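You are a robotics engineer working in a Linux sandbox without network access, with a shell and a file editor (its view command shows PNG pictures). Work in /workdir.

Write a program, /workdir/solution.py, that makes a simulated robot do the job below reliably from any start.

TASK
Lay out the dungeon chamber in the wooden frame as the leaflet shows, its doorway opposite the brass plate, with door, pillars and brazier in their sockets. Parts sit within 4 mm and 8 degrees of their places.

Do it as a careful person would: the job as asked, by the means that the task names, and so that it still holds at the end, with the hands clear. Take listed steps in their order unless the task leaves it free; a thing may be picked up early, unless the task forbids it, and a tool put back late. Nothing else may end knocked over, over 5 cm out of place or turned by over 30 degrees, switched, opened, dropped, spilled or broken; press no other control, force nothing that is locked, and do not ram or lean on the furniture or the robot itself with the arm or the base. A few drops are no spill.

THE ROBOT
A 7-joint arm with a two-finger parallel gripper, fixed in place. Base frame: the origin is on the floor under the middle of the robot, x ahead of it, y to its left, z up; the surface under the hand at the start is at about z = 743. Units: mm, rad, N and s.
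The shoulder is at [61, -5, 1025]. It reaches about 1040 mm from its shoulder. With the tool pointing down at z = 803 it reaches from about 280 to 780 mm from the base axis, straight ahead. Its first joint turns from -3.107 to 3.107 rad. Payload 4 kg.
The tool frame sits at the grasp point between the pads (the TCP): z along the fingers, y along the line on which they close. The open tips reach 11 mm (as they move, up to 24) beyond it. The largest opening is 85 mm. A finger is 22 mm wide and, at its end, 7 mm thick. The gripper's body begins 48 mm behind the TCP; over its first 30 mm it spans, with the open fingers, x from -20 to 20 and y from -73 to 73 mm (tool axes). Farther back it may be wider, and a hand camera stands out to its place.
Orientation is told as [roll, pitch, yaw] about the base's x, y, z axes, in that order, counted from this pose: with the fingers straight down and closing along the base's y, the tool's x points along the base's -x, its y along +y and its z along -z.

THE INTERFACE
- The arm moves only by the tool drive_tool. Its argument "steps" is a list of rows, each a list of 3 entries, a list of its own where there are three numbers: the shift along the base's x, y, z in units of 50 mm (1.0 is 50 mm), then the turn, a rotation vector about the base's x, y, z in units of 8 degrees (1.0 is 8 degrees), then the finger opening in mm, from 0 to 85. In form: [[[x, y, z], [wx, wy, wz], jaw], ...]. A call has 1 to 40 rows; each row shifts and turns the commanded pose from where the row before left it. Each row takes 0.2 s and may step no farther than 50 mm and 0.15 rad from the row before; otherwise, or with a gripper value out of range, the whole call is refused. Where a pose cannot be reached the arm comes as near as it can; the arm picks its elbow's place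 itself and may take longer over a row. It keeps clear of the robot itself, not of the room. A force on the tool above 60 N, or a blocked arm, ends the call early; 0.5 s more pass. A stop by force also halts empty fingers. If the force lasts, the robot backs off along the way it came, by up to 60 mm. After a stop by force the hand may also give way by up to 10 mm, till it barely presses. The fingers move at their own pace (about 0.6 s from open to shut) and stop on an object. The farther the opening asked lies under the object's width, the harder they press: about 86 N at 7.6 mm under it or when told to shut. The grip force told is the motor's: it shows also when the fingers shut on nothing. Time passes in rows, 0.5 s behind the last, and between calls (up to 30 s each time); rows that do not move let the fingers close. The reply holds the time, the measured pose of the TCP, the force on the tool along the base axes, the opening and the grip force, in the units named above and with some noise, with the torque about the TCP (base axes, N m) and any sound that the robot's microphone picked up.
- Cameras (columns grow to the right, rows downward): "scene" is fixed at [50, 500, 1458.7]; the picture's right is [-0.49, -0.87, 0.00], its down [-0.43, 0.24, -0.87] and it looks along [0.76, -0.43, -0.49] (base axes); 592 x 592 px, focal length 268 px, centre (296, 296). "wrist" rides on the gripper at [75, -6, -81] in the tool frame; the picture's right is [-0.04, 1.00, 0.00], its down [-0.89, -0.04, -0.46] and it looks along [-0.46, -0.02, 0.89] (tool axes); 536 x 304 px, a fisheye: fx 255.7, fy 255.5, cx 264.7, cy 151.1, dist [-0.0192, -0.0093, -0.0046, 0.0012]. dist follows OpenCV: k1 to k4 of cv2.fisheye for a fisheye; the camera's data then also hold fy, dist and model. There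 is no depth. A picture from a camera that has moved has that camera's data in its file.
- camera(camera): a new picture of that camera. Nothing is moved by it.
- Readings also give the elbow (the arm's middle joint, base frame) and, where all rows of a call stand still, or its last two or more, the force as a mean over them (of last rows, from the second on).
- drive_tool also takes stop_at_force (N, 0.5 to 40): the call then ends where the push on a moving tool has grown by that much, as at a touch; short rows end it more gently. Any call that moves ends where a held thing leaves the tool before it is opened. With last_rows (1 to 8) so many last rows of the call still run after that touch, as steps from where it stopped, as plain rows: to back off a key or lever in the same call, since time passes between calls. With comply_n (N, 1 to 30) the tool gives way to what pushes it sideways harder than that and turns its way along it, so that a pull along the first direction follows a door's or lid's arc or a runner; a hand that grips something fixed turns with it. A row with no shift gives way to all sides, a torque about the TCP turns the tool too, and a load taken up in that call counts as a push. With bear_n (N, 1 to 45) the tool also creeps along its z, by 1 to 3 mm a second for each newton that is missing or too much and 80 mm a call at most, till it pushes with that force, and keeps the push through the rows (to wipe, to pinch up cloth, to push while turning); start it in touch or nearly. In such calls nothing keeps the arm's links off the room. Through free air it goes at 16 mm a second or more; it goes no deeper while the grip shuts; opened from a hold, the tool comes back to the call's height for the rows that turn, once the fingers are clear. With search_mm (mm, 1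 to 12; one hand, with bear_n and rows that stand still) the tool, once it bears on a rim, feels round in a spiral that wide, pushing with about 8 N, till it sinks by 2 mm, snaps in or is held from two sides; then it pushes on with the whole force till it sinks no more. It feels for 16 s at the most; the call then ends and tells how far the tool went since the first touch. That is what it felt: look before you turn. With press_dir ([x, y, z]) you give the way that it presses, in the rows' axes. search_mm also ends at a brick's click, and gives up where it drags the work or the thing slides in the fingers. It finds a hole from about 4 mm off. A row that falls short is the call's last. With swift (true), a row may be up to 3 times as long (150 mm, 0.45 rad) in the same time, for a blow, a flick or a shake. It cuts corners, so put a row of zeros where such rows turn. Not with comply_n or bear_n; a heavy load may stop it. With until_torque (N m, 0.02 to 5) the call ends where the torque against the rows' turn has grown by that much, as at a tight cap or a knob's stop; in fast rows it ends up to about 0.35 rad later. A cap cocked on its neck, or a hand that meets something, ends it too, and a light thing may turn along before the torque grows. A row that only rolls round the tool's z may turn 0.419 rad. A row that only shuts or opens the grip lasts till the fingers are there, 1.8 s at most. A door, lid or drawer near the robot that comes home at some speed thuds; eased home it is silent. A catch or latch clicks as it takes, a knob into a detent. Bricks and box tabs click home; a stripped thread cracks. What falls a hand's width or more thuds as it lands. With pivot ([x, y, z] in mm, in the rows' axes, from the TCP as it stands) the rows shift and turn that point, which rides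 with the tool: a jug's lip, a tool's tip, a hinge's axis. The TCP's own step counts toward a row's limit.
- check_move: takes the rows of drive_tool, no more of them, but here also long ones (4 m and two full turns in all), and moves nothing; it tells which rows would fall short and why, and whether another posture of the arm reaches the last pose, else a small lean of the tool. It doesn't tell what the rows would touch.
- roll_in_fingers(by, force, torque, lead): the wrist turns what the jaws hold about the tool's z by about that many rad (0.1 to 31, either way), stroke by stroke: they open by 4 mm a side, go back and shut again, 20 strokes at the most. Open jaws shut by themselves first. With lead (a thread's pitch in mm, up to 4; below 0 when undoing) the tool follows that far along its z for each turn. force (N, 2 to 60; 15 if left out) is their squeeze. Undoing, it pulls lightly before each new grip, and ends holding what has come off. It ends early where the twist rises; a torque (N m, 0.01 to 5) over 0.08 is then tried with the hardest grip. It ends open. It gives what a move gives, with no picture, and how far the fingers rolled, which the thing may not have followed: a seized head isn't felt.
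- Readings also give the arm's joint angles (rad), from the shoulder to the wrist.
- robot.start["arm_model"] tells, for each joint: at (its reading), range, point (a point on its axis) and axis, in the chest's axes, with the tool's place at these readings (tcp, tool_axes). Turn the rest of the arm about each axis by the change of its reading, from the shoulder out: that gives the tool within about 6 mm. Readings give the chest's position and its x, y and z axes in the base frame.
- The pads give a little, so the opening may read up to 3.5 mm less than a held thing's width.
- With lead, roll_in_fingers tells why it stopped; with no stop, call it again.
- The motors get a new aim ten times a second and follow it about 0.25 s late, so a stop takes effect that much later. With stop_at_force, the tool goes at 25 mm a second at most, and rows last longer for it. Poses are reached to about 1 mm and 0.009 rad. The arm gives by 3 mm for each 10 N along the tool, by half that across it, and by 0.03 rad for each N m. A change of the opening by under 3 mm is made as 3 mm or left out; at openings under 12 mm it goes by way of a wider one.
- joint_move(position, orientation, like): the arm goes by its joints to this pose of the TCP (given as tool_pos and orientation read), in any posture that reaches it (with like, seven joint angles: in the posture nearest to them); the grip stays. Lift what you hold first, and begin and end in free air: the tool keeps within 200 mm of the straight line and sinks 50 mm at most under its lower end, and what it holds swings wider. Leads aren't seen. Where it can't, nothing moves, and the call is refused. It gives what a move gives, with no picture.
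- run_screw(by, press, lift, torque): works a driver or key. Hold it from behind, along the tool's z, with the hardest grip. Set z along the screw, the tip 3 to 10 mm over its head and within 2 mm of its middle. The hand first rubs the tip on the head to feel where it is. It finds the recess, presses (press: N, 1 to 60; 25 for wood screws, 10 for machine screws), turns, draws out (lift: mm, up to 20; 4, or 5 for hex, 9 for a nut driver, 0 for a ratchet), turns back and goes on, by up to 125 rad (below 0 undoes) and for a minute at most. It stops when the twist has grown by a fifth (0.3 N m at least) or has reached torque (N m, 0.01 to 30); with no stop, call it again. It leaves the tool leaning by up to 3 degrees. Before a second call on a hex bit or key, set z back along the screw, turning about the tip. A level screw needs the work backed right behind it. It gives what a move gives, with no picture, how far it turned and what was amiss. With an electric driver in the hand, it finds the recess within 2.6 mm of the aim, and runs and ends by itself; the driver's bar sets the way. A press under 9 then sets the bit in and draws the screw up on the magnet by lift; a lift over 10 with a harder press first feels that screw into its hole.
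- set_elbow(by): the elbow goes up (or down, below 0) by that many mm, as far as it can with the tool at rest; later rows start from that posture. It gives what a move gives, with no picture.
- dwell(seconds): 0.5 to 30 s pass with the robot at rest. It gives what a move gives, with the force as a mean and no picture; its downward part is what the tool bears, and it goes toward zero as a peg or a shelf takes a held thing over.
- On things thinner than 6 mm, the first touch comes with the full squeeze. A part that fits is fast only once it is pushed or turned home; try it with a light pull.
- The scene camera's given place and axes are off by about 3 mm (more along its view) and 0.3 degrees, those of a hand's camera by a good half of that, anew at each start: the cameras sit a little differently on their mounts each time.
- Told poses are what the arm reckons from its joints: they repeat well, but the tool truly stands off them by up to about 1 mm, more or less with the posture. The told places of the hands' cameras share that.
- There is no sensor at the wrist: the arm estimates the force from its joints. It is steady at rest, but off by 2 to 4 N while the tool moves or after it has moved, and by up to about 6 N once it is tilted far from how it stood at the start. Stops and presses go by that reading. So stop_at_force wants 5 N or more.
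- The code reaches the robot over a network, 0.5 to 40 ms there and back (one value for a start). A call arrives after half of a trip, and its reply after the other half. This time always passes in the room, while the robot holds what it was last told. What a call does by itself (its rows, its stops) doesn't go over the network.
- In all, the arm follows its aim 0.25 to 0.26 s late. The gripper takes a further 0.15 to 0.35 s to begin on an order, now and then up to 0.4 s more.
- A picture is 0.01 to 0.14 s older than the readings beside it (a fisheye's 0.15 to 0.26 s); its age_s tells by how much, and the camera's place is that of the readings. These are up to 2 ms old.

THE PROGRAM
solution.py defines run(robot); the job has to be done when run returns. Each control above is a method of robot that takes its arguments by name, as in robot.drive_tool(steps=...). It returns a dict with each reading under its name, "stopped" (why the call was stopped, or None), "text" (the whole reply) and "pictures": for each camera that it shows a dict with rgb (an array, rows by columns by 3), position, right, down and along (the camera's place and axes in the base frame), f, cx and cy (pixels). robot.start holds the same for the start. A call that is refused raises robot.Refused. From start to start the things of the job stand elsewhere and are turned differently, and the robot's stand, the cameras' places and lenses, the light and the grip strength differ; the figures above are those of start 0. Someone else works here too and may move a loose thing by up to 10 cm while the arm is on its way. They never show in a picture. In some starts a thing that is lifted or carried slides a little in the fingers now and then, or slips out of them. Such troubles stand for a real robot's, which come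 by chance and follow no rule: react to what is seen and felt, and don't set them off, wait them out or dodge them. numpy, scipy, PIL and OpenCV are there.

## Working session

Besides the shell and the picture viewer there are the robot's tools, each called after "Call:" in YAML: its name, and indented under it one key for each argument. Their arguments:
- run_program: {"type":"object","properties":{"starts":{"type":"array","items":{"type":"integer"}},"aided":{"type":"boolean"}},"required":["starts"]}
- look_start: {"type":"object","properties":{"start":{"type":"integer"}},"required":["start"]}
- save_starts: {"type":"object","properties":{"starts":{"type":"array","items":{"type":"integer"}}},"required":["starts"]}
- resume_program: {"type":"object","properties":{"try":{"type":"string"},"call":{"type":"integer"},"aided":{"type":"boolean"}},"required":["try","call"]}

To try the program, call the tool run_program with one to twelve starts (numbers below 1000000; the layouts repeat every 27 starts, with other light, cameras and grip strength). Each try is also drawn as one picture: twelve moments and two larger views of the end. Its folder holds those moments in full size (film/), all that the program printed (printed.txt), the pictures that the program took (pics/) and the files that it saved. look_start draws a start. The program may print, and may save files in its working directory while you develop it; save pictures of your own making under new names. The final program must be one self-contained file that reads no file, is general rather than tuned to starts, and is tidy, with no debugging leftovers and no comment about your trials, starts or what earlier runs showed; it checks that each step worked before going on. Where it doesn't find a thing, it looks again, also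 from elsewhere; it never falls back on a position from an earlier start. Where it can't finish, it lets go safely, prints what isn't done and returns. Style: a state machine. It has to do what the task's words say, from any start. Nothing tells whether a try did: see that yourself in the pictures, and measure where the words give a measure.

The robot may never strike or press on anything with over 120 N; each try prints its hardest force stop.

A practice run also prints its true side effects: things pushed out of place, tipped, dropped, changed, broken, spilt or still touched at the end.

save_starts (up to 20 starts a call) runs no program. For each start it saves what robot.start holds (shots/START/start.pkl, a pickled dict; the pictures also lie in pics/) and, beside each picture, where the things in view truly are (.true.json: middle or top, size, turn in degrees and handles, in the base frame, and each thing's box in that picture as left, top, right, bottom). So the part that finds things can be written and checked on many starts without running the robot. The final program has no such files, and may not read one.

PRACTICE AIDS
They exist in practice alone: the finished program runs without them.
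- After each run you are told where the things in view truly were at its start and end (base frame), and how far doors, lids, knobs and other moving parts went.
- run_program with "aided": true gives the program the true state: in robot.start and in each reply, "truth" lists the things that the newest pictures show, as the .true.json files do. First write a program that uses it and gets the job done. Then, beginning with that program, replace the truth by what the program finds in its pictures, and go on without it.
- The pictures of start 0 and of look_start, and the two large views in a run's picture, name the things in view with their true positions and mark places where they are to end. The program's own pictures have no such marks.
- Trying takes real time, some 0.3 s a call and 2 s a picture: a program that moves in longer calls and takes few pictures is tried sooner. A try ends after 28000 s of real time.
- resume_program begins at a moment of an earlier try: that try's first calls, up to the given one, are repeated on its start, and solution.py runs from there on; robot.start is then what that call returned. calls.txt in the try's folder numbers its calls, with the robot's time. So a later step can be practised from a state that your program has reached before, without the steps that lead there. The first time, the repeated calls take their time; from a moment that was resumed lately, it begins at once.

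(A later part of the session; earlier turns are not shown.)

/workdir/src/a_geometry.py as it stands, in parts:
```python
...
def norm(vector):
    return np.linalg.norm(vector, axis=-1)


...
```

View /workdir/pics/a.png

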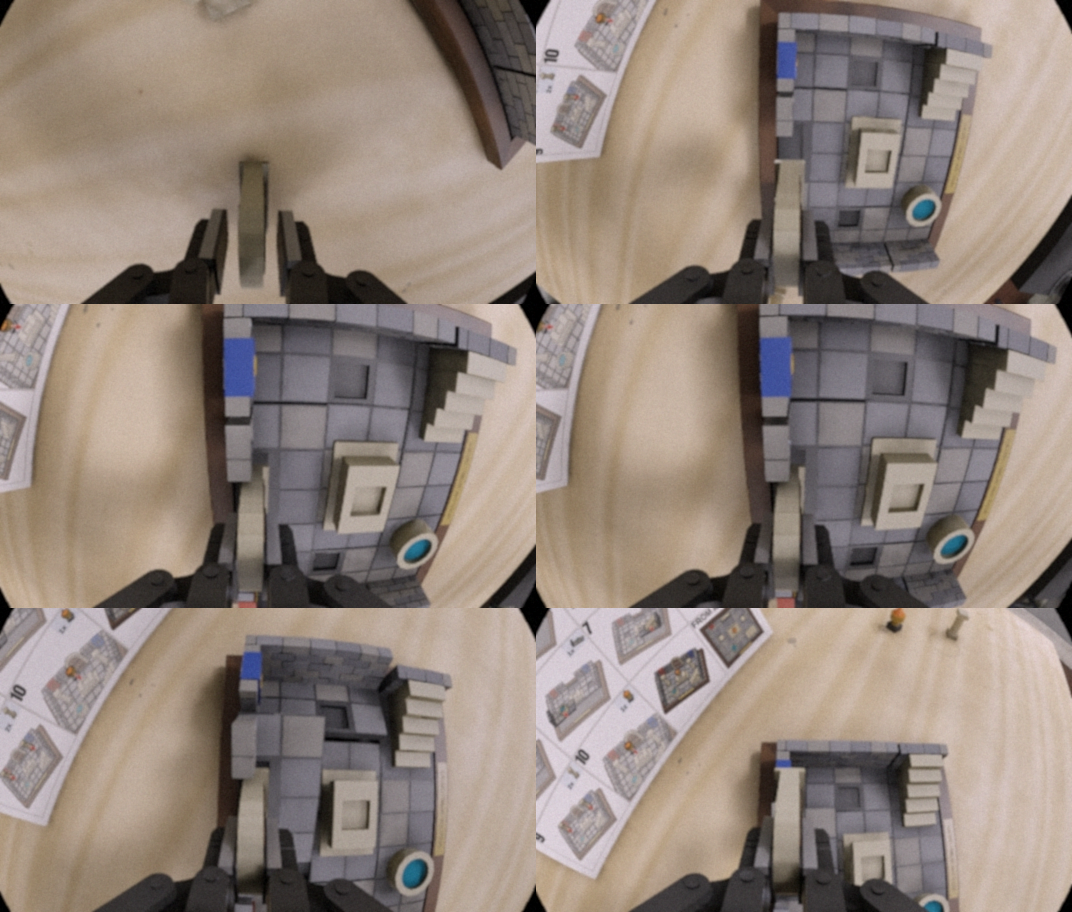

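```bash
cd /workdir && cp -r src bak/src_014 && sed -n 164,170p runs/014_start2/calls.txt | cut -c1-220; cat > solution.py <<'E'
import numpy as np
def run(robot):
    s = robot.start; jaw = max(0, s['width'] - 7.3)
    print(s['tool_pos'], s['force'], s['width'], s['clock'])
    def show():
        r = robot.camera(camera='wrist')
        for t in r['truth']:
            if any(k in t['name'] for k in ('pillar', 'door', 'frame', 'red')): print('  ', t['name'], t['centre'], t['yaw'], t['tilt'], t['foot_top_z'])
    show()
    r = robot.drive_tool(steps=[[[0, 0, 0], [0, 0, 0], jaw]] * 10, bear_n=12, search_mm=3)
    print(r['text'][:700])
    show()
E
```

```text
164 303.4 s camera
165 304.9 s drive_tool
166 306.6 s drive_tool
167 308.3 s drive_tool
168 309.5 s drive_tool
169 309.5 s camera
170 310.9 s drive_tool
```

Call:
resume_program:
  try: "014_start2"
  call: 167
  aided: true

```text
start 2: the program ran to its end; ended at 326 s after 3 calls; force stops 0; side effects: crypt pillar1 is still touched; picture: runs/015_start2/film.png
truly, at the start (base frame, mm): terrain frame middle [636.0, -21.0, 747.0], turned -114.0 degrees; red banner tile middle [771.0, 139.0, 759.0], turned -81.0 degrees; blue banner tile middle [426.0, -259.0, 759.0], turned -139.0 degrees; doorway tile middle [530.0, 69.0, 759.0], turned 63.0 degrees; dais tile middle [658.0, 300.0, 750.0], turned 0.0 degrees; well tile middle [681.0, -271.0, 759.0], turned 59.0 degrees; stair tile middle [583.0, -266.0, 759.0], turned -35.0 degrees; arched door middle [764.0, 250.0, 765.0], turned -108.0 degrees; stone pillar middle [564.0, -341.0, 764.0], turned -84.0 degrees; stone pillar middle [606.0, 160.0, 764.0], turned -96.0 degrees; brazier middle [522.0, -326.0, 759.0], turned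 -124.0 degrees
truly, at the end (base frame, mm): terrain frame middle [637.0, -17.0, 747.0], turned -115.0 degrees; red banner tile middle [688.0, 37.0, 770.0], turned -115.0 degrees; blue banner tile middle [629.0, -92.0, 770.0], turned -115.0 degrees; doorway tile middle [679.0, -38.0, 770.0], turned -115.0 degrees; dais tile middle [637.0, -19.0, 761.0], turned 65.0 degrees; well tile middle [614.0, 46.0, 770.0], turned -115.0 degrees; stair tile middle [575.0, -39.0, 770.0], turned -115.0 degrees; arched door middle [692.0, -44.0, 780.0], turned -115.0 degrees; stone pillar middle [564.0, -341.0, 764.0], turned -84.0 degrees; stone pillar middle [672.0, 32.0, 779.0], turned -26.0 degrees; brazier middle [522.0, -326.0, 759.0], turned -124.0 degrees; leaflet middle [928.0, -86.0, 864.0], turned -91.0 degrees
[671.3, 27.3, 810.4] [-0.5, -2.5, 0.9] 16.5 308.3
   terrain frame [636.0, -21.0, 747.0] -114.0 0 [738.0, 756.0]
   red banner tile [687.0, 34.0, 770.0] -114.0 0 [749.0, 791.0]
   doorway tile [680.0, -39.0, 770.0] -114.0 0 [749.0, 791.0]
   arched door [692.0, -44.0, 780.0] -114.0 0 [753.0, 807.0]
   stone pillar [564.0, -341.0, 764.0] -84.0 0 [738.0, 790.0]
   stone pillar [672.0, 28.0, 782.0] -26.0 1 [756.0, 808.0]
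clock: 325.7
tool_pos: [670.7, 31.7, 807.6]
orientation: [0.014, 0.007, -2.033]
force: [2.1, -6.8, 9.6]
mean force: [0.22, -2.63, 9.3]
moment: [-0.24, -0.14, 0.06]
width: 16.5
grip_force: 62.1
joint angles: [0.091, 0.927, 0.086, 1.182, -0.08, 1.021, 1.11]
elbow: [395.9, 24.9, 1277.0]
joints allow a turn about the tool's z of: [4.712, -2.443]
the tool went since the first touch: [-0.6, 4.1, 0.0]
chest position: [0.2, -0.0, 1024.7]
chest axes: [[1.0, 0.0, 0.0001], [0.0, 1.0, 0.0001], [-0.0001, -0.0001, 1.0]]
   terrain frame [637.0, -17.0, 747.0] -115.0 0 [738.0, 756.0]
   red banner tile [688.0, 37.0, 770.0] -115.0 0 [749.0, 791.0]
   doorway tile [679.0, -38.0, 770.0] -115.0 0 [749.0, 791.0]
   arched door [692.0, -44.0, 780.0] -115.0 0 [753.0, 807.0]
   stone pillar [564.0, -341.0, 764.0] -84.0 0 [738.0, 790.0]
   stone pillar [672.0, 32.0, 779.0] -26.0 1 [753.0, 805.0]
```

```bash
cd /workdir && cat > t_ins.py <<'E'
import numpy as np
np.set_printoptions(precision=1, suppress=True)
def run(robot):
    s = robot.start; jaw = max(0, s['width'] - 7.3); st = {'p': np.array(s['tool_pos'])}
    def row(d=(0,0,0), w=0): return [[x/50 for x in d], [0,0,w/8], jaw]
    def go(rows, **k):
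        r = robot.drive_tool(steps=rows, **k); st['p'] = np.array(r['tool_pos']); st['r'] = r; return r
    def to(p):
        d = p - st['p']; go([row(d/2)]*2 + [row()])
    def truth():
        return ' '.join('%s %s/%s' % (t['centre'], t['yaw'], t['tilt']) for t in robot.camera(camera='wrist')['truth'] if 'frame' in t['name'] or np.linalg.norm(np.array(t['centre'][:2]) - st['p'][:2]) < 8)
    go([row()]*5, bear_n=12); c = st['p'].copy(); print('first', c - s['tool_pos'], st['r']['force'], st['r']['clock'] - s['clock'], truth())
    go([row((0,0,5))]*3)
    for name in ('bear', 'comply'):
        for off in [(0,0),(1,0),(-1,0),(0,1),(0,-1),(2,0),(-2,0),(0,2),(0,-2)]:
            to(c + [*off, 12]); to(c + [*off, 6]); a = st['p'] - c; t0 = st['r']['clock']
            try:
                if name == 'bear': go([row()]*5, bear_n=12)
                else: go([row()]*5, bear_n=12, comply_n=2)
            except robot.Refused as e: print(e); break
            print(name, a[:2], '->', st['p'] - c, st['r']['force'], '%.1f' % (st['r']['clock'] - t0), st['r']['stopped'] or '')
            go([row((0,0,5))]*3)
        print(truth())
E
cp t_ins.py solution.py
```

```text
(no output)
```

Call:
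resume_program:
  try: "014_start2"
  call: 167
  aided: true

```text
start 2: the program ran to its end; ended at 400 s after 77 calls; force stops 0; side effects: crypt pillar1 is still touched; picture: runs/016_start2/film.png
truly, at the start (base frame, mm): terrain frame middle [636.0, -21.0, 747.0], turned -114.0 degrees; red banner tile middle [771.0, 139.0, 759.0], turned -81.0 degrees; blue banner tile middle [426.0, -259.0, 759.0], turned -139.0 degrees; doorway tile middle [530.0, 69.0, 759.0], turned 63.0 degrees; dais tile middle [658.0, 300.0, 750.0], turned 0.0 degrees; well tile middle [681.0, -271.0, 759.0], turned 59.0 degrees; stair tile middle [583.0, -266.0, 759.0], turned -35.0 degrees; arched door middle [764.0, 250.0, 765.0], turned -108.0 degrees; stone pillar middle [564.0, -341.0, 764.0], turned -84.0 degrees; stone pillar middle [606.0, 160.0, 764.0], turned -96.0 degrees; brazier middle [522.0, -326.0, 759.0], turned -124.0 degrees
truly, at the end (base frame, mm): terrain frame middle [636.0, -21.0, 747.0], turned -114.0 degrees; red banner tile middle [687.0, 33.0, 770.0], turned -115.0 degrees; blue banner tile middle [629.0, -95.0, 770.0], turned -114.0 degrees; doorway tile middle [679.0, -41.0, 770.0], turned -114.0 degrees; dais tile middle [637.0, -21.0, 761.0], turned 66.0 degrees; well tile middle [613.0, 42.0, 770.0], turned -114.0 degrees; stair tile middle [575.0, -43.0, 770.0], turned -114.0 degrees; arched door middle [692.0, -46.0, 780.0], turned -114.0 degrees; stone pillar middle [564.0, -341.0, 764.0], turned -84.0 degrees; stone pillar middle [672.0, 26.0, 791.0], turned -26.0 degrees; brazier middle [522.0, -326.0, 759.0], turned -124.0 degrees; leaflet middle [928.0, -86.0, 864.0], turned -91.0 degrees
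first [ 0.1  0.1 -3. ] [-4.2, -2.4, 12.0] 1.599999999999966 [636.0, -21.0, 747.0] -114.0/0 [672.0, 28.0, 779.0] -26.0/0
bear [-0.1  0.2] -> [ 0.3 -0.1  0. ] [-3.9, -3.4, 11.1] 1.6 
bear [1.5 0.7] -> [2.2 0.8 4.8] [-2.5, -2.5, 11.4] 1.5 
bear [-1.2 -0.2] -> [-0.2  0.1 -0.1] [-1.4, -2.4, 10.4] 1.5 
bear [0.1 1. ] -> [1.3 0.9 4.6] [-2.5, -1.5, 12.4] 1.6 
bear [-0.2 -0.7] -> [ 0.7 -0.3  4.5] [-2.7, -0.6, 12.4] 1.5 
bear [1.9 0.2] -> [3.1 0.  4.8] [-1.7, 0.1, 11.7] 1.5 
bear [-2.3  0. ] -> [-1.1  0.   0. ] [-0.5, -1.1, 7.9] 1.6 
bear [-0.2  2. ] -> [0.7 1.9 4.7] [-3.6, -2.3, 12.7] 1.5 
bear [ 0.1 -1.6] -> [ 1.  -1.6  4.8] [-2.6, -0.4, 12.2] 1.5 
[636.0, -21.0, 747.0] -114.0/0 [672.0, 26.0, 792.0] -26.0/0
comply [-0.1  0. ] -> [0.1 0.  0. ] [-3.6, -1.7, 12.1] 1.5 
comply [1.4 0.2] -> [2.5 0.3 4.8] [-2.4, -2.0, 12.6] 1.5 
comply [-1.2 -0.1] -> [-0.1 -0.2  0. ] [-4.1, -1.6, 11.5] 1.6 
comply [0.3 1.1] -> [1.4 1.1 4.7] [-3.5, -1.7, 11.9] 1.5 
comply [-0.1 -1. ] -> [ 1.  -1.   4.6] [-3.8, -1.2, 11.8] 1.5 
comply [2.3 0.3] -> [2.8 0.3 4.6] [-1.9, -1.0, 10.0] 1.6 
comply [-2.6 -0.1] -> [-1.1  0.7 -0.1] [-2.6, -1.0, 9.5] 1.6 
comply [0.6 2.9] -> [1.4 2.9 4.5] [-1.9, -1.7, 12.2] 1.5 
comply [ 0.2 -2. ] -> [ 1.5 -2.   4.4] [-2.6, -1.4, 11.7] 1.5 
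[636.0, -21.0, 747.0] -114.0/0 [672.0, 26.0, 791.0] -26.0/0
```

```bash
cd /workdir && cat > t2.py <<'E'
import re,glob,numpy as np,collections
np.set_printoptions(precision=1,suppress=True,linewidth=200)
D=collections.defaultdict(list)
for f in sorted(glob.glob('runs/01[34]_start*/trace.txt')):
    name=None;k=0
    for l in open(f):
        m=re.match(r'([A-Z_]+) \[(.*?)\]',l)
        if m:
            name=m.group(2)
            if m.group(1)=='TAKE': k=0
            if m.group(1)=='JAMMED': k=9
        m=re.match(r'\s+held q([\d.]+)/?([\d.]*) d \[(.*?)\] \[(.*?)\] ?(.*)',l)
        if m and k<2:
            k+=1; d=np.array((m.group(3)+' '+m.group(4)).split(),float)
            if np.abs(d[:3]).max()>2.5 or np.abs(d[3:]).max()>3.5: print(f[5:16],name,k,l.strip())
            else: D[name.replace('left ','').replace('right ',''),k].append(d)
for k in sorted(D): print(k,len(D[k]),np.mean(D[k],0),np.std(D[k],0))
E
python3 t2.py
```

```text
013_start0/ dais tile 1 held q0.58/0.79 d [-0.   0.   4.8] [-0.2 -0.7  0.3] err [ 0.1 -0.1  1.5] yaw -0.1 tilt 1/1
013_start2/ well tile 1 held q0.85/0.86 d [0.6 0.4 3.5] [-0.4 -0.6 -0.4] err [0.2 0.3 1.8] yaw -0.0 tilt 1/1
013_start3/ door 1 held q0.78/0.81 d [0.2 0.1 2.7] [-0.5  2.1 -0.1] err [ 0.3 -0.6  3. ] yaw 0.4 tilt 2/3
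014_start0/ red banner tile 1 held q0.64/0.77 d [ 0.1 -0.2  3.4] [-0.2 -0.3  0.1] err [0.1 0.5 0.2] yaw 0.2 tilt 0/1
014_start0/ left pillar 1 held q0.66/0.76 d [ 2.4  0.3 -4.1] [-0.  -0.6 -0.8] err [0.1 1.9 3.8] yaw 1.4 tilt 1/1
014_start0/ left pillar 2 held q0.67/0.79 d [-2.6  0.1  3.2] [-0.1  0.8  2. ] err [0.2 0.  0.5] yaw -0.2 tilt 1/1
014_start2/ dais tile 1 held q0.70/0.80 d [-0.3 -0.5  2.6] [0.2 0.5 0.2] err [-0.9 -0.6 -0.7] yaw -0.4 tilt 1/0
014_start3/ red banner tile 2 held q0.71/0.83 d [-0.2 -0.3  4.4] [ 0.3 -0.1  0. ] err [0.  0.4 0.3] yaw -0.5 tilt 0/0
014_start3/ doorway tile 2 held q0.73/0.73 d [1.8 0.2 0.8] [ 0.5 -4.3 -0.3] err [ 0.   0.  -0.3] yaw 0.6 tilt 4/5
014_start3/ door 1 held q0.85/0.90 d [ 2.5  0.6 -2.8] [ 0.4 -2.  -1.2] err [0.4 1.6 2.7] yaw 1.3 tilt 2/0
014_start3/ brazier 1 held q0.78/0.80 d [-0.1  0.3 -0.3] [ 0.1  0.2 10.2] err [-1.3  0.1 -1.2] yaw -0.7 tilt 0/0
014_start4/ red banner tile 1 held q0.63/0.80 d [-3.6 -0.8  7.6] [1.4 0.3 0.5] err [-1.1  1.5  0. ] yaw 0.3 tilt 1/0
014_start4/ dais tile 2 held q0.76/0.76 d [-0.4 -0.   3.4] [ 0.1 -0.4 -0.2] err [-0.6  1.7 -1.3] yaw 0.6 tilt 1/1
014_start7/ red banner tile 1 held q0.40/0.81 d [1.1 0.4 6.3] [-0.1 -1.  -0.1] err [ 1.1 -0.7 -0. ] yaw -0.1 tilt 1/1
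('blue banner tile', 1) 14 [-0.2 -0.   0.4 -0.   0.4 -0.2] [0.5 0.5 0.5 0.3 0.5 0.1]
('blue banner tile', 2) 14 [ 0.1 -0.1 -0.1 -0.   0.1  0. ] [0.2 0.2 0.2 0.1 0.1 0.1]
('brazier', 1) 11 [ 0.1 -0.1  0.3  0.1 -0.1  0.4] [0.5 0.3 0.5 0.2 0.4 0.7]
('brazier', 2) 12 [-0.1 -0.1  0.1 -0.   0.2  0.1] [0.4 0.3 0.5 0.2 0.8 0.4]
('dais tile', 1) 12 [ 0.1 -0.1 -0.1 -0.1 -0.1  0. ] [0.2 0.3 0.4 0.3 0.6 0.1]
('dais tile', 2) 13 [ 0.1 -0.   0.1  0.1 -0.1 -0. ] [0.3 0.2 0.3 0.3 0.7 0.2]
('door', 1) 13 [ 0.8 -0.1  0.1 -0.1 -0.7 -0.4] [1.  0.2 0.4 0.3 1.3 0.6]
('door', 2) 15 [ 0.1 -0.  -0.2 -0.  -0.4  0.1] [0.6 0.1 0.2 0.2 1.4 0.5]
('doorway tile', 1) 15 [ 0.  -0.   0.1  0.2  0.1  0. ] [0.4 0.3 0.5 0.3 1.2 0.1]
('doorway tile', 2) 14 [-0.  -0.1 -0.1  0.  -0.1  0. ] [0.3 0.2 0.4 0.2 0.6 0.1]
('pillar', 1) 26 [ 0.1 -0.1 -0.1  0.2  0.   0.1] [0.5 0.1 0.3 0.4 0.8 0.8]
('pillar', 2) 26 [ 0.  -0.   0.  -0.  -0.1 -0. ] [0.3 0.1 0.2 0.3 0.5 0.7]
('red banner tile', 1) 11 [ 0.2 -0.1 -0.2 -0.1  0.1 -0. ] [0.4 0.4 0.5 0.1 0.2 0.1]
('red banner tile', 2) 13 [ 0. -0.  0.  0. -0.  0.] [0.2 0.2 0.2 0.1 0.1 0.2]
('stair tile', 1) 14 [ 0.  -0.1  0.5  0.  -0.   0. ] [0.6 0.3 0.6 0.3 0.8 0.3]
('stair tile', 2) 14 [ 0.   0.  -0.1 -0.1  0.   0.1] [0.4 0.2 0.3 0.3 0.2 0.2]
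('well tile', 1) 13 [ 0.2 -0.1  0.3  0.   0.1  0. ] [0.4 0.3 0.3 0.2 0.3 0.2]
('well tile', 2) 14 [ 0.  -0.  -0.1 -0.1  0.2  0.1] [0.2 0.2 0.3 0.1 0.1 0.2]
```

```bash
cd /workdir && grep -n -E "SEARCH|LOST" runs/014_start{0,3,7}/trace.txt | cut -c1-120; grep -h "jaw" runs/014_start*/trace.txt | awk '{print int($5/5)*5}' | sort -n | uniq -c | tr '\n' ';'; grep -B8 "^SEARCH " runs/014_start0/trace.txt | cut -c1-170
cat > solution.py <<'E'
import numpy as np
def run(robot):
    s = robot.start; jaw = max(0, s['width'] - 7.3); p0=np.array(s['tool_pos'])
    def row(d=(0,0,0), w=0): return [[x/50 for x in d], [0,0,w/8], jaw]
    def go(tag,rows, **k):
        r = robot.drive_tool(steps=rows, **k); print(tag,(r['tool_pos']-p0).round(1), r['force'], r['stopped'])
    go('bear',[row()]*5, bear_n=10, press_dir=[0,0,-1])
    r=robot.dwell(seconds=2); print((r['tool_pos']-p0).round(1), r['force'])
    go('still',[row()]*3)
    go('up3',[row((0,0,3)),row()])
    go('up5',[row((0,0,5)),row()])
    go('bear',[row()]*5, bear_n=10, press_dir=[0,0,-1])
    go('up10',[row((0,0,5))]*2+[row()])
E
```

```text
runs/014_start0/trace.txt:77:SEARCH [doorway tile] call 71 t 150 cpu 39
runs/014_start3/trace.txt:30:SEARCH_FRAME [red banner tile] call 38 t 100 cpu 36
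runs/014_start7/trace.txt:261:LOST [right pillar] call 197 t 377 cpu 53
runs/014_start7/trace.txt:262:SEARCH [right pillar] call 197 t 377 cpu 53
runs/014_start7/trace.txt:271:SEARCH [right pillar] call 209 t 420 cpu 69
runs/014_start7/trace.txt:306:LOST [right pillar] call 240 t 478 cpu 73
runs/014_start7/trace.txt:307:SEARCH [right pillar] call 240 t 478 cpu 73
      6 0;      5 10;      5 20;      5 35;      4 40;      7 45;     12 50;     10 55;      7 60;     10 65;      7 70;      4 75;      7 90;NEXT_STEP [blue banner tile] call 65 t 140 cpu 39
PLAN [doorway tile] call 65 t 140 cpu 39
     cost 0.0 width 9.1 hold [31.7 17.7 37.6] stopover None q [ 0.3  1.2  0.   0.7  0.   1.3 -1.1] tilt 0
APPROACH [doorway tile] call 65 t 140 cpu 39
     see doorway tile True q0.80 d [-0.2 -0.8  0.2] [ 0.   0.  -0.1] err [ 0.9 -0.4  0.4] yaw 0.1 tilt 0/0
TAKE [doorway tile] call 68 t 144 cpu 39
     move 6.0 True  off [ 0.3 -0.3 -0.1] F [-0.7  3.3  2.4]
     see doorway tile False q0.15 d [0. 0. 0.] [0. 0. 0.] err [-20.1  88.6   0.4] yaw 0.1 tilt 0/0
SEARCH [doorway tile] call 71 t 150 cpu 39
```

Call:
resume_program:
  try: "014_start2"
  call: 167
  aided: true

```text
start 2: the program ran to its end; ended at 318 s after 7 calls; force stops 0; side effects: crypt pillar1 is still touched; picture: runs/017_start2/film.png
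truly, at the start (base frame, mm): terrain frame middle [636.0, -21.0, 747.0], turned -114.0 degrees; red banner tile middle [771.0, 139.0, 759.0], turned -81.0 degrees; blue banner tile middle [426.0, -259.0, 759.0], turned -139.0 degrees; doorway tile middle [530.0, 69.0, 759.0], turned 63.0 degrees; dais tile middle [658.0, 300.0, 750.0], turned 0.0 degrees; well tile middle [681.0, -271.0, 759.0], turned 59.0 degrees; stair tile middle [583.0, -266.0, 759.0], turned -35.0 degrees; arched door middle [764.0, 250.0, 765.0], turned -108.0 degrees; stone pillar middle [564.0, -341.0, 764.0], turned -84.0 degrees; stone pillar middle [606.0, 160.0, 764.0], turned -96.0 degrees; brazier middle [522.0, -326.0, 759.0], turned -124.0 degrees
truly, at the end (base frame, mm): terrain frame middle [636.0, -21.0, 747.0], turned -114.0 degrees; red banner tile middle [687.0, 34.0, 770.0], turned -114.0 degrees; blue banner tile middle [629.0, -95.0, 770.0], turned -114.0 degrees; doorway tile middle [680.0, -39.0, 770.0], turned -114.0 degrees; dais tile middle [637.0, -21.0, 761.0], turned 66.0 degrees; well tile middle [614.0, 42.0, 770.0], turned -114.0 degrees; stair tile middle [575.0, -43.0, 770.0], turned -114.0 degrees; arched door middle [692.0, -44.0, 780.0], turned -114.0 degrees; stone pillar middle [564.0, -341.0, 764.0], turned -84.0 degrees; stone pillar middle [672.0, 28.0, 784.0], turned -26.0 degrees; brazier middle [522.0, -326.0, 759.0], turned -124.0 degrees; leaflet middle [928.0, -86.0, 864.0], turned -91.0 degrees
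bear [ 0.1  0.1 -2.9] [-3.1, -1.7, 10.3] None
[ 0.1  0.1 -3. ] [-3.2, -1.9, 10.1]
still [ 0.1  0.1 -3. ] [-3.0, -1.8, 9.9] None
up3 [ 0.1  0.  -2.9] [-1.6, -2.0, 5.9] None
up5 [0.  0.  0.4] [-0.8, -2.1, 1.4] None
bear [ 0.3  0.2 -2.8] [-4.0, -1.5, 10.5] None
up10 [0.2 0.  2.4] [-0.7, -2.7, 0.8] None
```

```bash
cd /workdir && grep -B4 "jaw" runs/014_start*/trace.txt | grep -E "jaw|TAKE|LET_GO|FEEL" | awk '/jaw/{if($NF<30) print prev, $0} {prev=$0}' | sed 's#runs/014_##g; s#/trace.txt##g' | cut -c1-140; sed -n 255,310p runs/014_start7/trace.txt | grep -v "move" | cut -c1-150
```

```text
start0-LET_GO [left pillar] call 179 t 329 cpu 56 start0:     jaw 30.5 -> 31.3 0.1
start3-TAKE [red banner tile] call 32 t 89 cpu 36 start3:     jaw 2.7 -> 10.1 14.7
start3-LET_GO [red banner tile] call 52 t 129 cpu 39 start3:     jaw 23.7 -> 23.0 0.1
start3-TAKE [blue banner tile] call 58 t 136 cpu 40 start3:     jaw 2.7 -> 10.1 13.6
start3-TAKE [doorway tile] call 76 t 162 cpu 42 start3:     jaw 2.7 -> 10.1 12.7
start3-TAKE [dais tile] call 94 t 190 cpu 43 start3:     jaw 22.5 -> 29.5 20.7
start3-TAKE [well tile] call 112 t 218 cpu 45 start3:     jaw 2.7 -> 10.1 14.5
start3-LET_GO [well tile] call 124 t 240 cpu 46 start3:     jaw 23.7 -> 23.0 0.1
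start3-TAKE [stair tile] call 130 t 247 cpu 47 start3:     jaw 24.7 -> 31.7 20.6
start3-TAKE [door] call 147 t 280 cpu 48 start3:     jaw 2.6 -> 10.4 14.4
start3-TAKE [left pillar] call 203 t 352 cpu 56 start3:     jaw 10.5 -> 17.6 20.8
start3-TAKE [right pillar] call 219 t 379 cpu 59 start3:     jaw 10.5 -> 17.6 20.3
start3-TAKE [brazier] call 235 t 406 cpu 62 start3:     jaw 15.7 -> 22.3 20.1
start4-LET_GO [left pillar] call 177 t 325 cpu 49 start4:     jaw 31.8 -> 32.5 0.2
start4-LET_GO [right pillar] call 194 t 350 cpu 50 start4:     jaw 31.8 -> 32.5 0.1
start8-LET_GO [right pillar] call 189 t 333 cpu 48 start8:     jaw 32.5 -> 33.2 0.1
     see right pillar True q0.70 d [0.4 0.5 0.1] [-0.8  0.   1.9] err [ 1.  -0.2  0. ] yaw -0.3 tilt 0/0
     jaw 11.6 -> 18.8 93.0
CARRY [right pillar] call 195 t 373 cpu 53
   !! stop 197 stopped in row 6: the held thing left the tool; the commanded pose is now the measured one 
LOST [right pillar] call 197 t 377 cpu 53
SEARCH [right pillar] call 197 t 377 cpu 53
     see right pillar True q0.62  err [ 0.6 -0.2 -1. ] yaw -23.3 tilt 91/90
PLAN [right pillar] call 203 t 388 cpu 68
     cost 29.5 width 18.6 hold [22.7  0.  61.4] stopover [480.  200.  742.5] q [-0.7  0.9  0.   1.7  1.3  0.5  1. ] tilt 91
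APPROACH [right pillar] call 203 t 388 cpu 69
     see right pillar True q0.67 d [-2.3  0.1  1.5] [-0.4 -0.  -0.6] err [ 3.3 -1.1 -0.8] yaw -24.0 tilt 91/90
TAKE [right pillar] call 206 t 414 cpu 69
     see right pillar False q0.27 d [0. 0. 0.] [0. 0. 0.] err [ 3.3 -1.1 -0.8] yaw -24.0 tilt 91/90
SEARCH [right pillar] call 209 t 420 cpu 69
     see right pillar True q0.64 d [-0.8  2.2 -1.3] [-0.7  0.5  0.5] err [ 1.  -0.6  0.8] yaw -16.2 tilt 90/90
PLAN [right pillar] call 216 t 432 cpu 71
     cost 21.5 width 18.6 hold [17.8  0.  67.9] stopover [480.  200.  742.5] q [-0.7  0.9  0.   1.7  1.3  0.5 -2.1] tilt 90
APPROACH [right pillar] call 216 t 432 cpu 71
     see right pillar True q0.60 d [ 0.2 -0.5  0.2] [ 0.1 -0.  -0.2] err [ 1.4 -0.3  0.8] yaw -15.8 tilt 90/90
TAKE [right pillar] call 218 t 438 cpu 72
     see right pillar True q0.79 d [-0.6 -0.1 -0.5] [-0.2  0.   0.2] err [0.7 0.1 0.9] yaw -17.2 tilt 90/90
     jaw 11.6 -> 18.8 92.8
CARRY [right pillar] call 221 t 445 cpu 72
AIM [right pillar] call 223 t 452 cpu 72
     held q0.66/0.67 d [ 0.9 -0.2  0.3] [ 0.2 -2.7  0.2] err [ 0.6 -0.5 -0.7] yaw -0.8 tilt 3/3
AIM [right pillar] call 225 t 456 cpu 72
     held q0.51/0.52 d [-0.3  0.   0.3] [-0.1  0.3 -0.2] err [ 0.3 -0.6 -1.1] yaw -0.6 tilt 0/1
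INSERT [right pillar] call 226 t 456 cpu 72
     height -0.1 joints [-0.5  1.1 -0.7  1.7 -0.3  0.9 -1. ]
LET_GO [right pillar] call 229 t 460 cpu 72
CHECK [right pillar] call 231 t 464 cpu 72
     see right pillar True q0.56 d [ 0.3 -0.2 -0.1] [-0.1  0.  -0.1] err [ 0.3 -0.2 -0.4] yaw -0.1 tilt 0/0
PLAN [right pillar] call 232 t 464 cpu 72
     cost 0.0 width 18.6 hold [ 0.  -0.  58.8] stopover None q [-0.4  0.7  0.   1.8  0.   0.7 -0.2] tilt 0
APPROACH [right pillar] call 232 t 464 cpu 72
     see right pillar True q0.60 d [ 0.3 -1.   0. ] [0. 0. 1.] err [ 0.3  0.9 -0.4] yaw -1.1 tilt 0/0
TAKE [right pillar] call 235 t 470 cpu 73
     see right pillar True q0.72 d [-0.1  0.8 -0.2] [-0.  -0.  -0.6] err [ 0.5  0.1 -0.2] yaw -0.5 tilt 0/0
     jaw 11.6 -> 18.8 79.8
CARRY [right pillar] call 238 t 475 cpu 73
   !! stop 240 stopped in row 5: the held thing left the tool; the commanded pose is now the measured one 
LOST [right pillar] call 240 t 478 cpu 73
SEARCH [right pillar] call 240 t 478 cpu 73
     see right pillar True q0.69  err [ 0.4 -0.9 -0.2] yaw 42.2 tilt 91/90
PLAN [right pillar] call 246 t 490 cpu 74
     cost 29.4 width 18.6 hold [19.6  0.  66.2] stopover [480.  180.  742.5] q [-0.8  1.2  0.   1.   0.5  1.6 -2.6] tilt 91
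```

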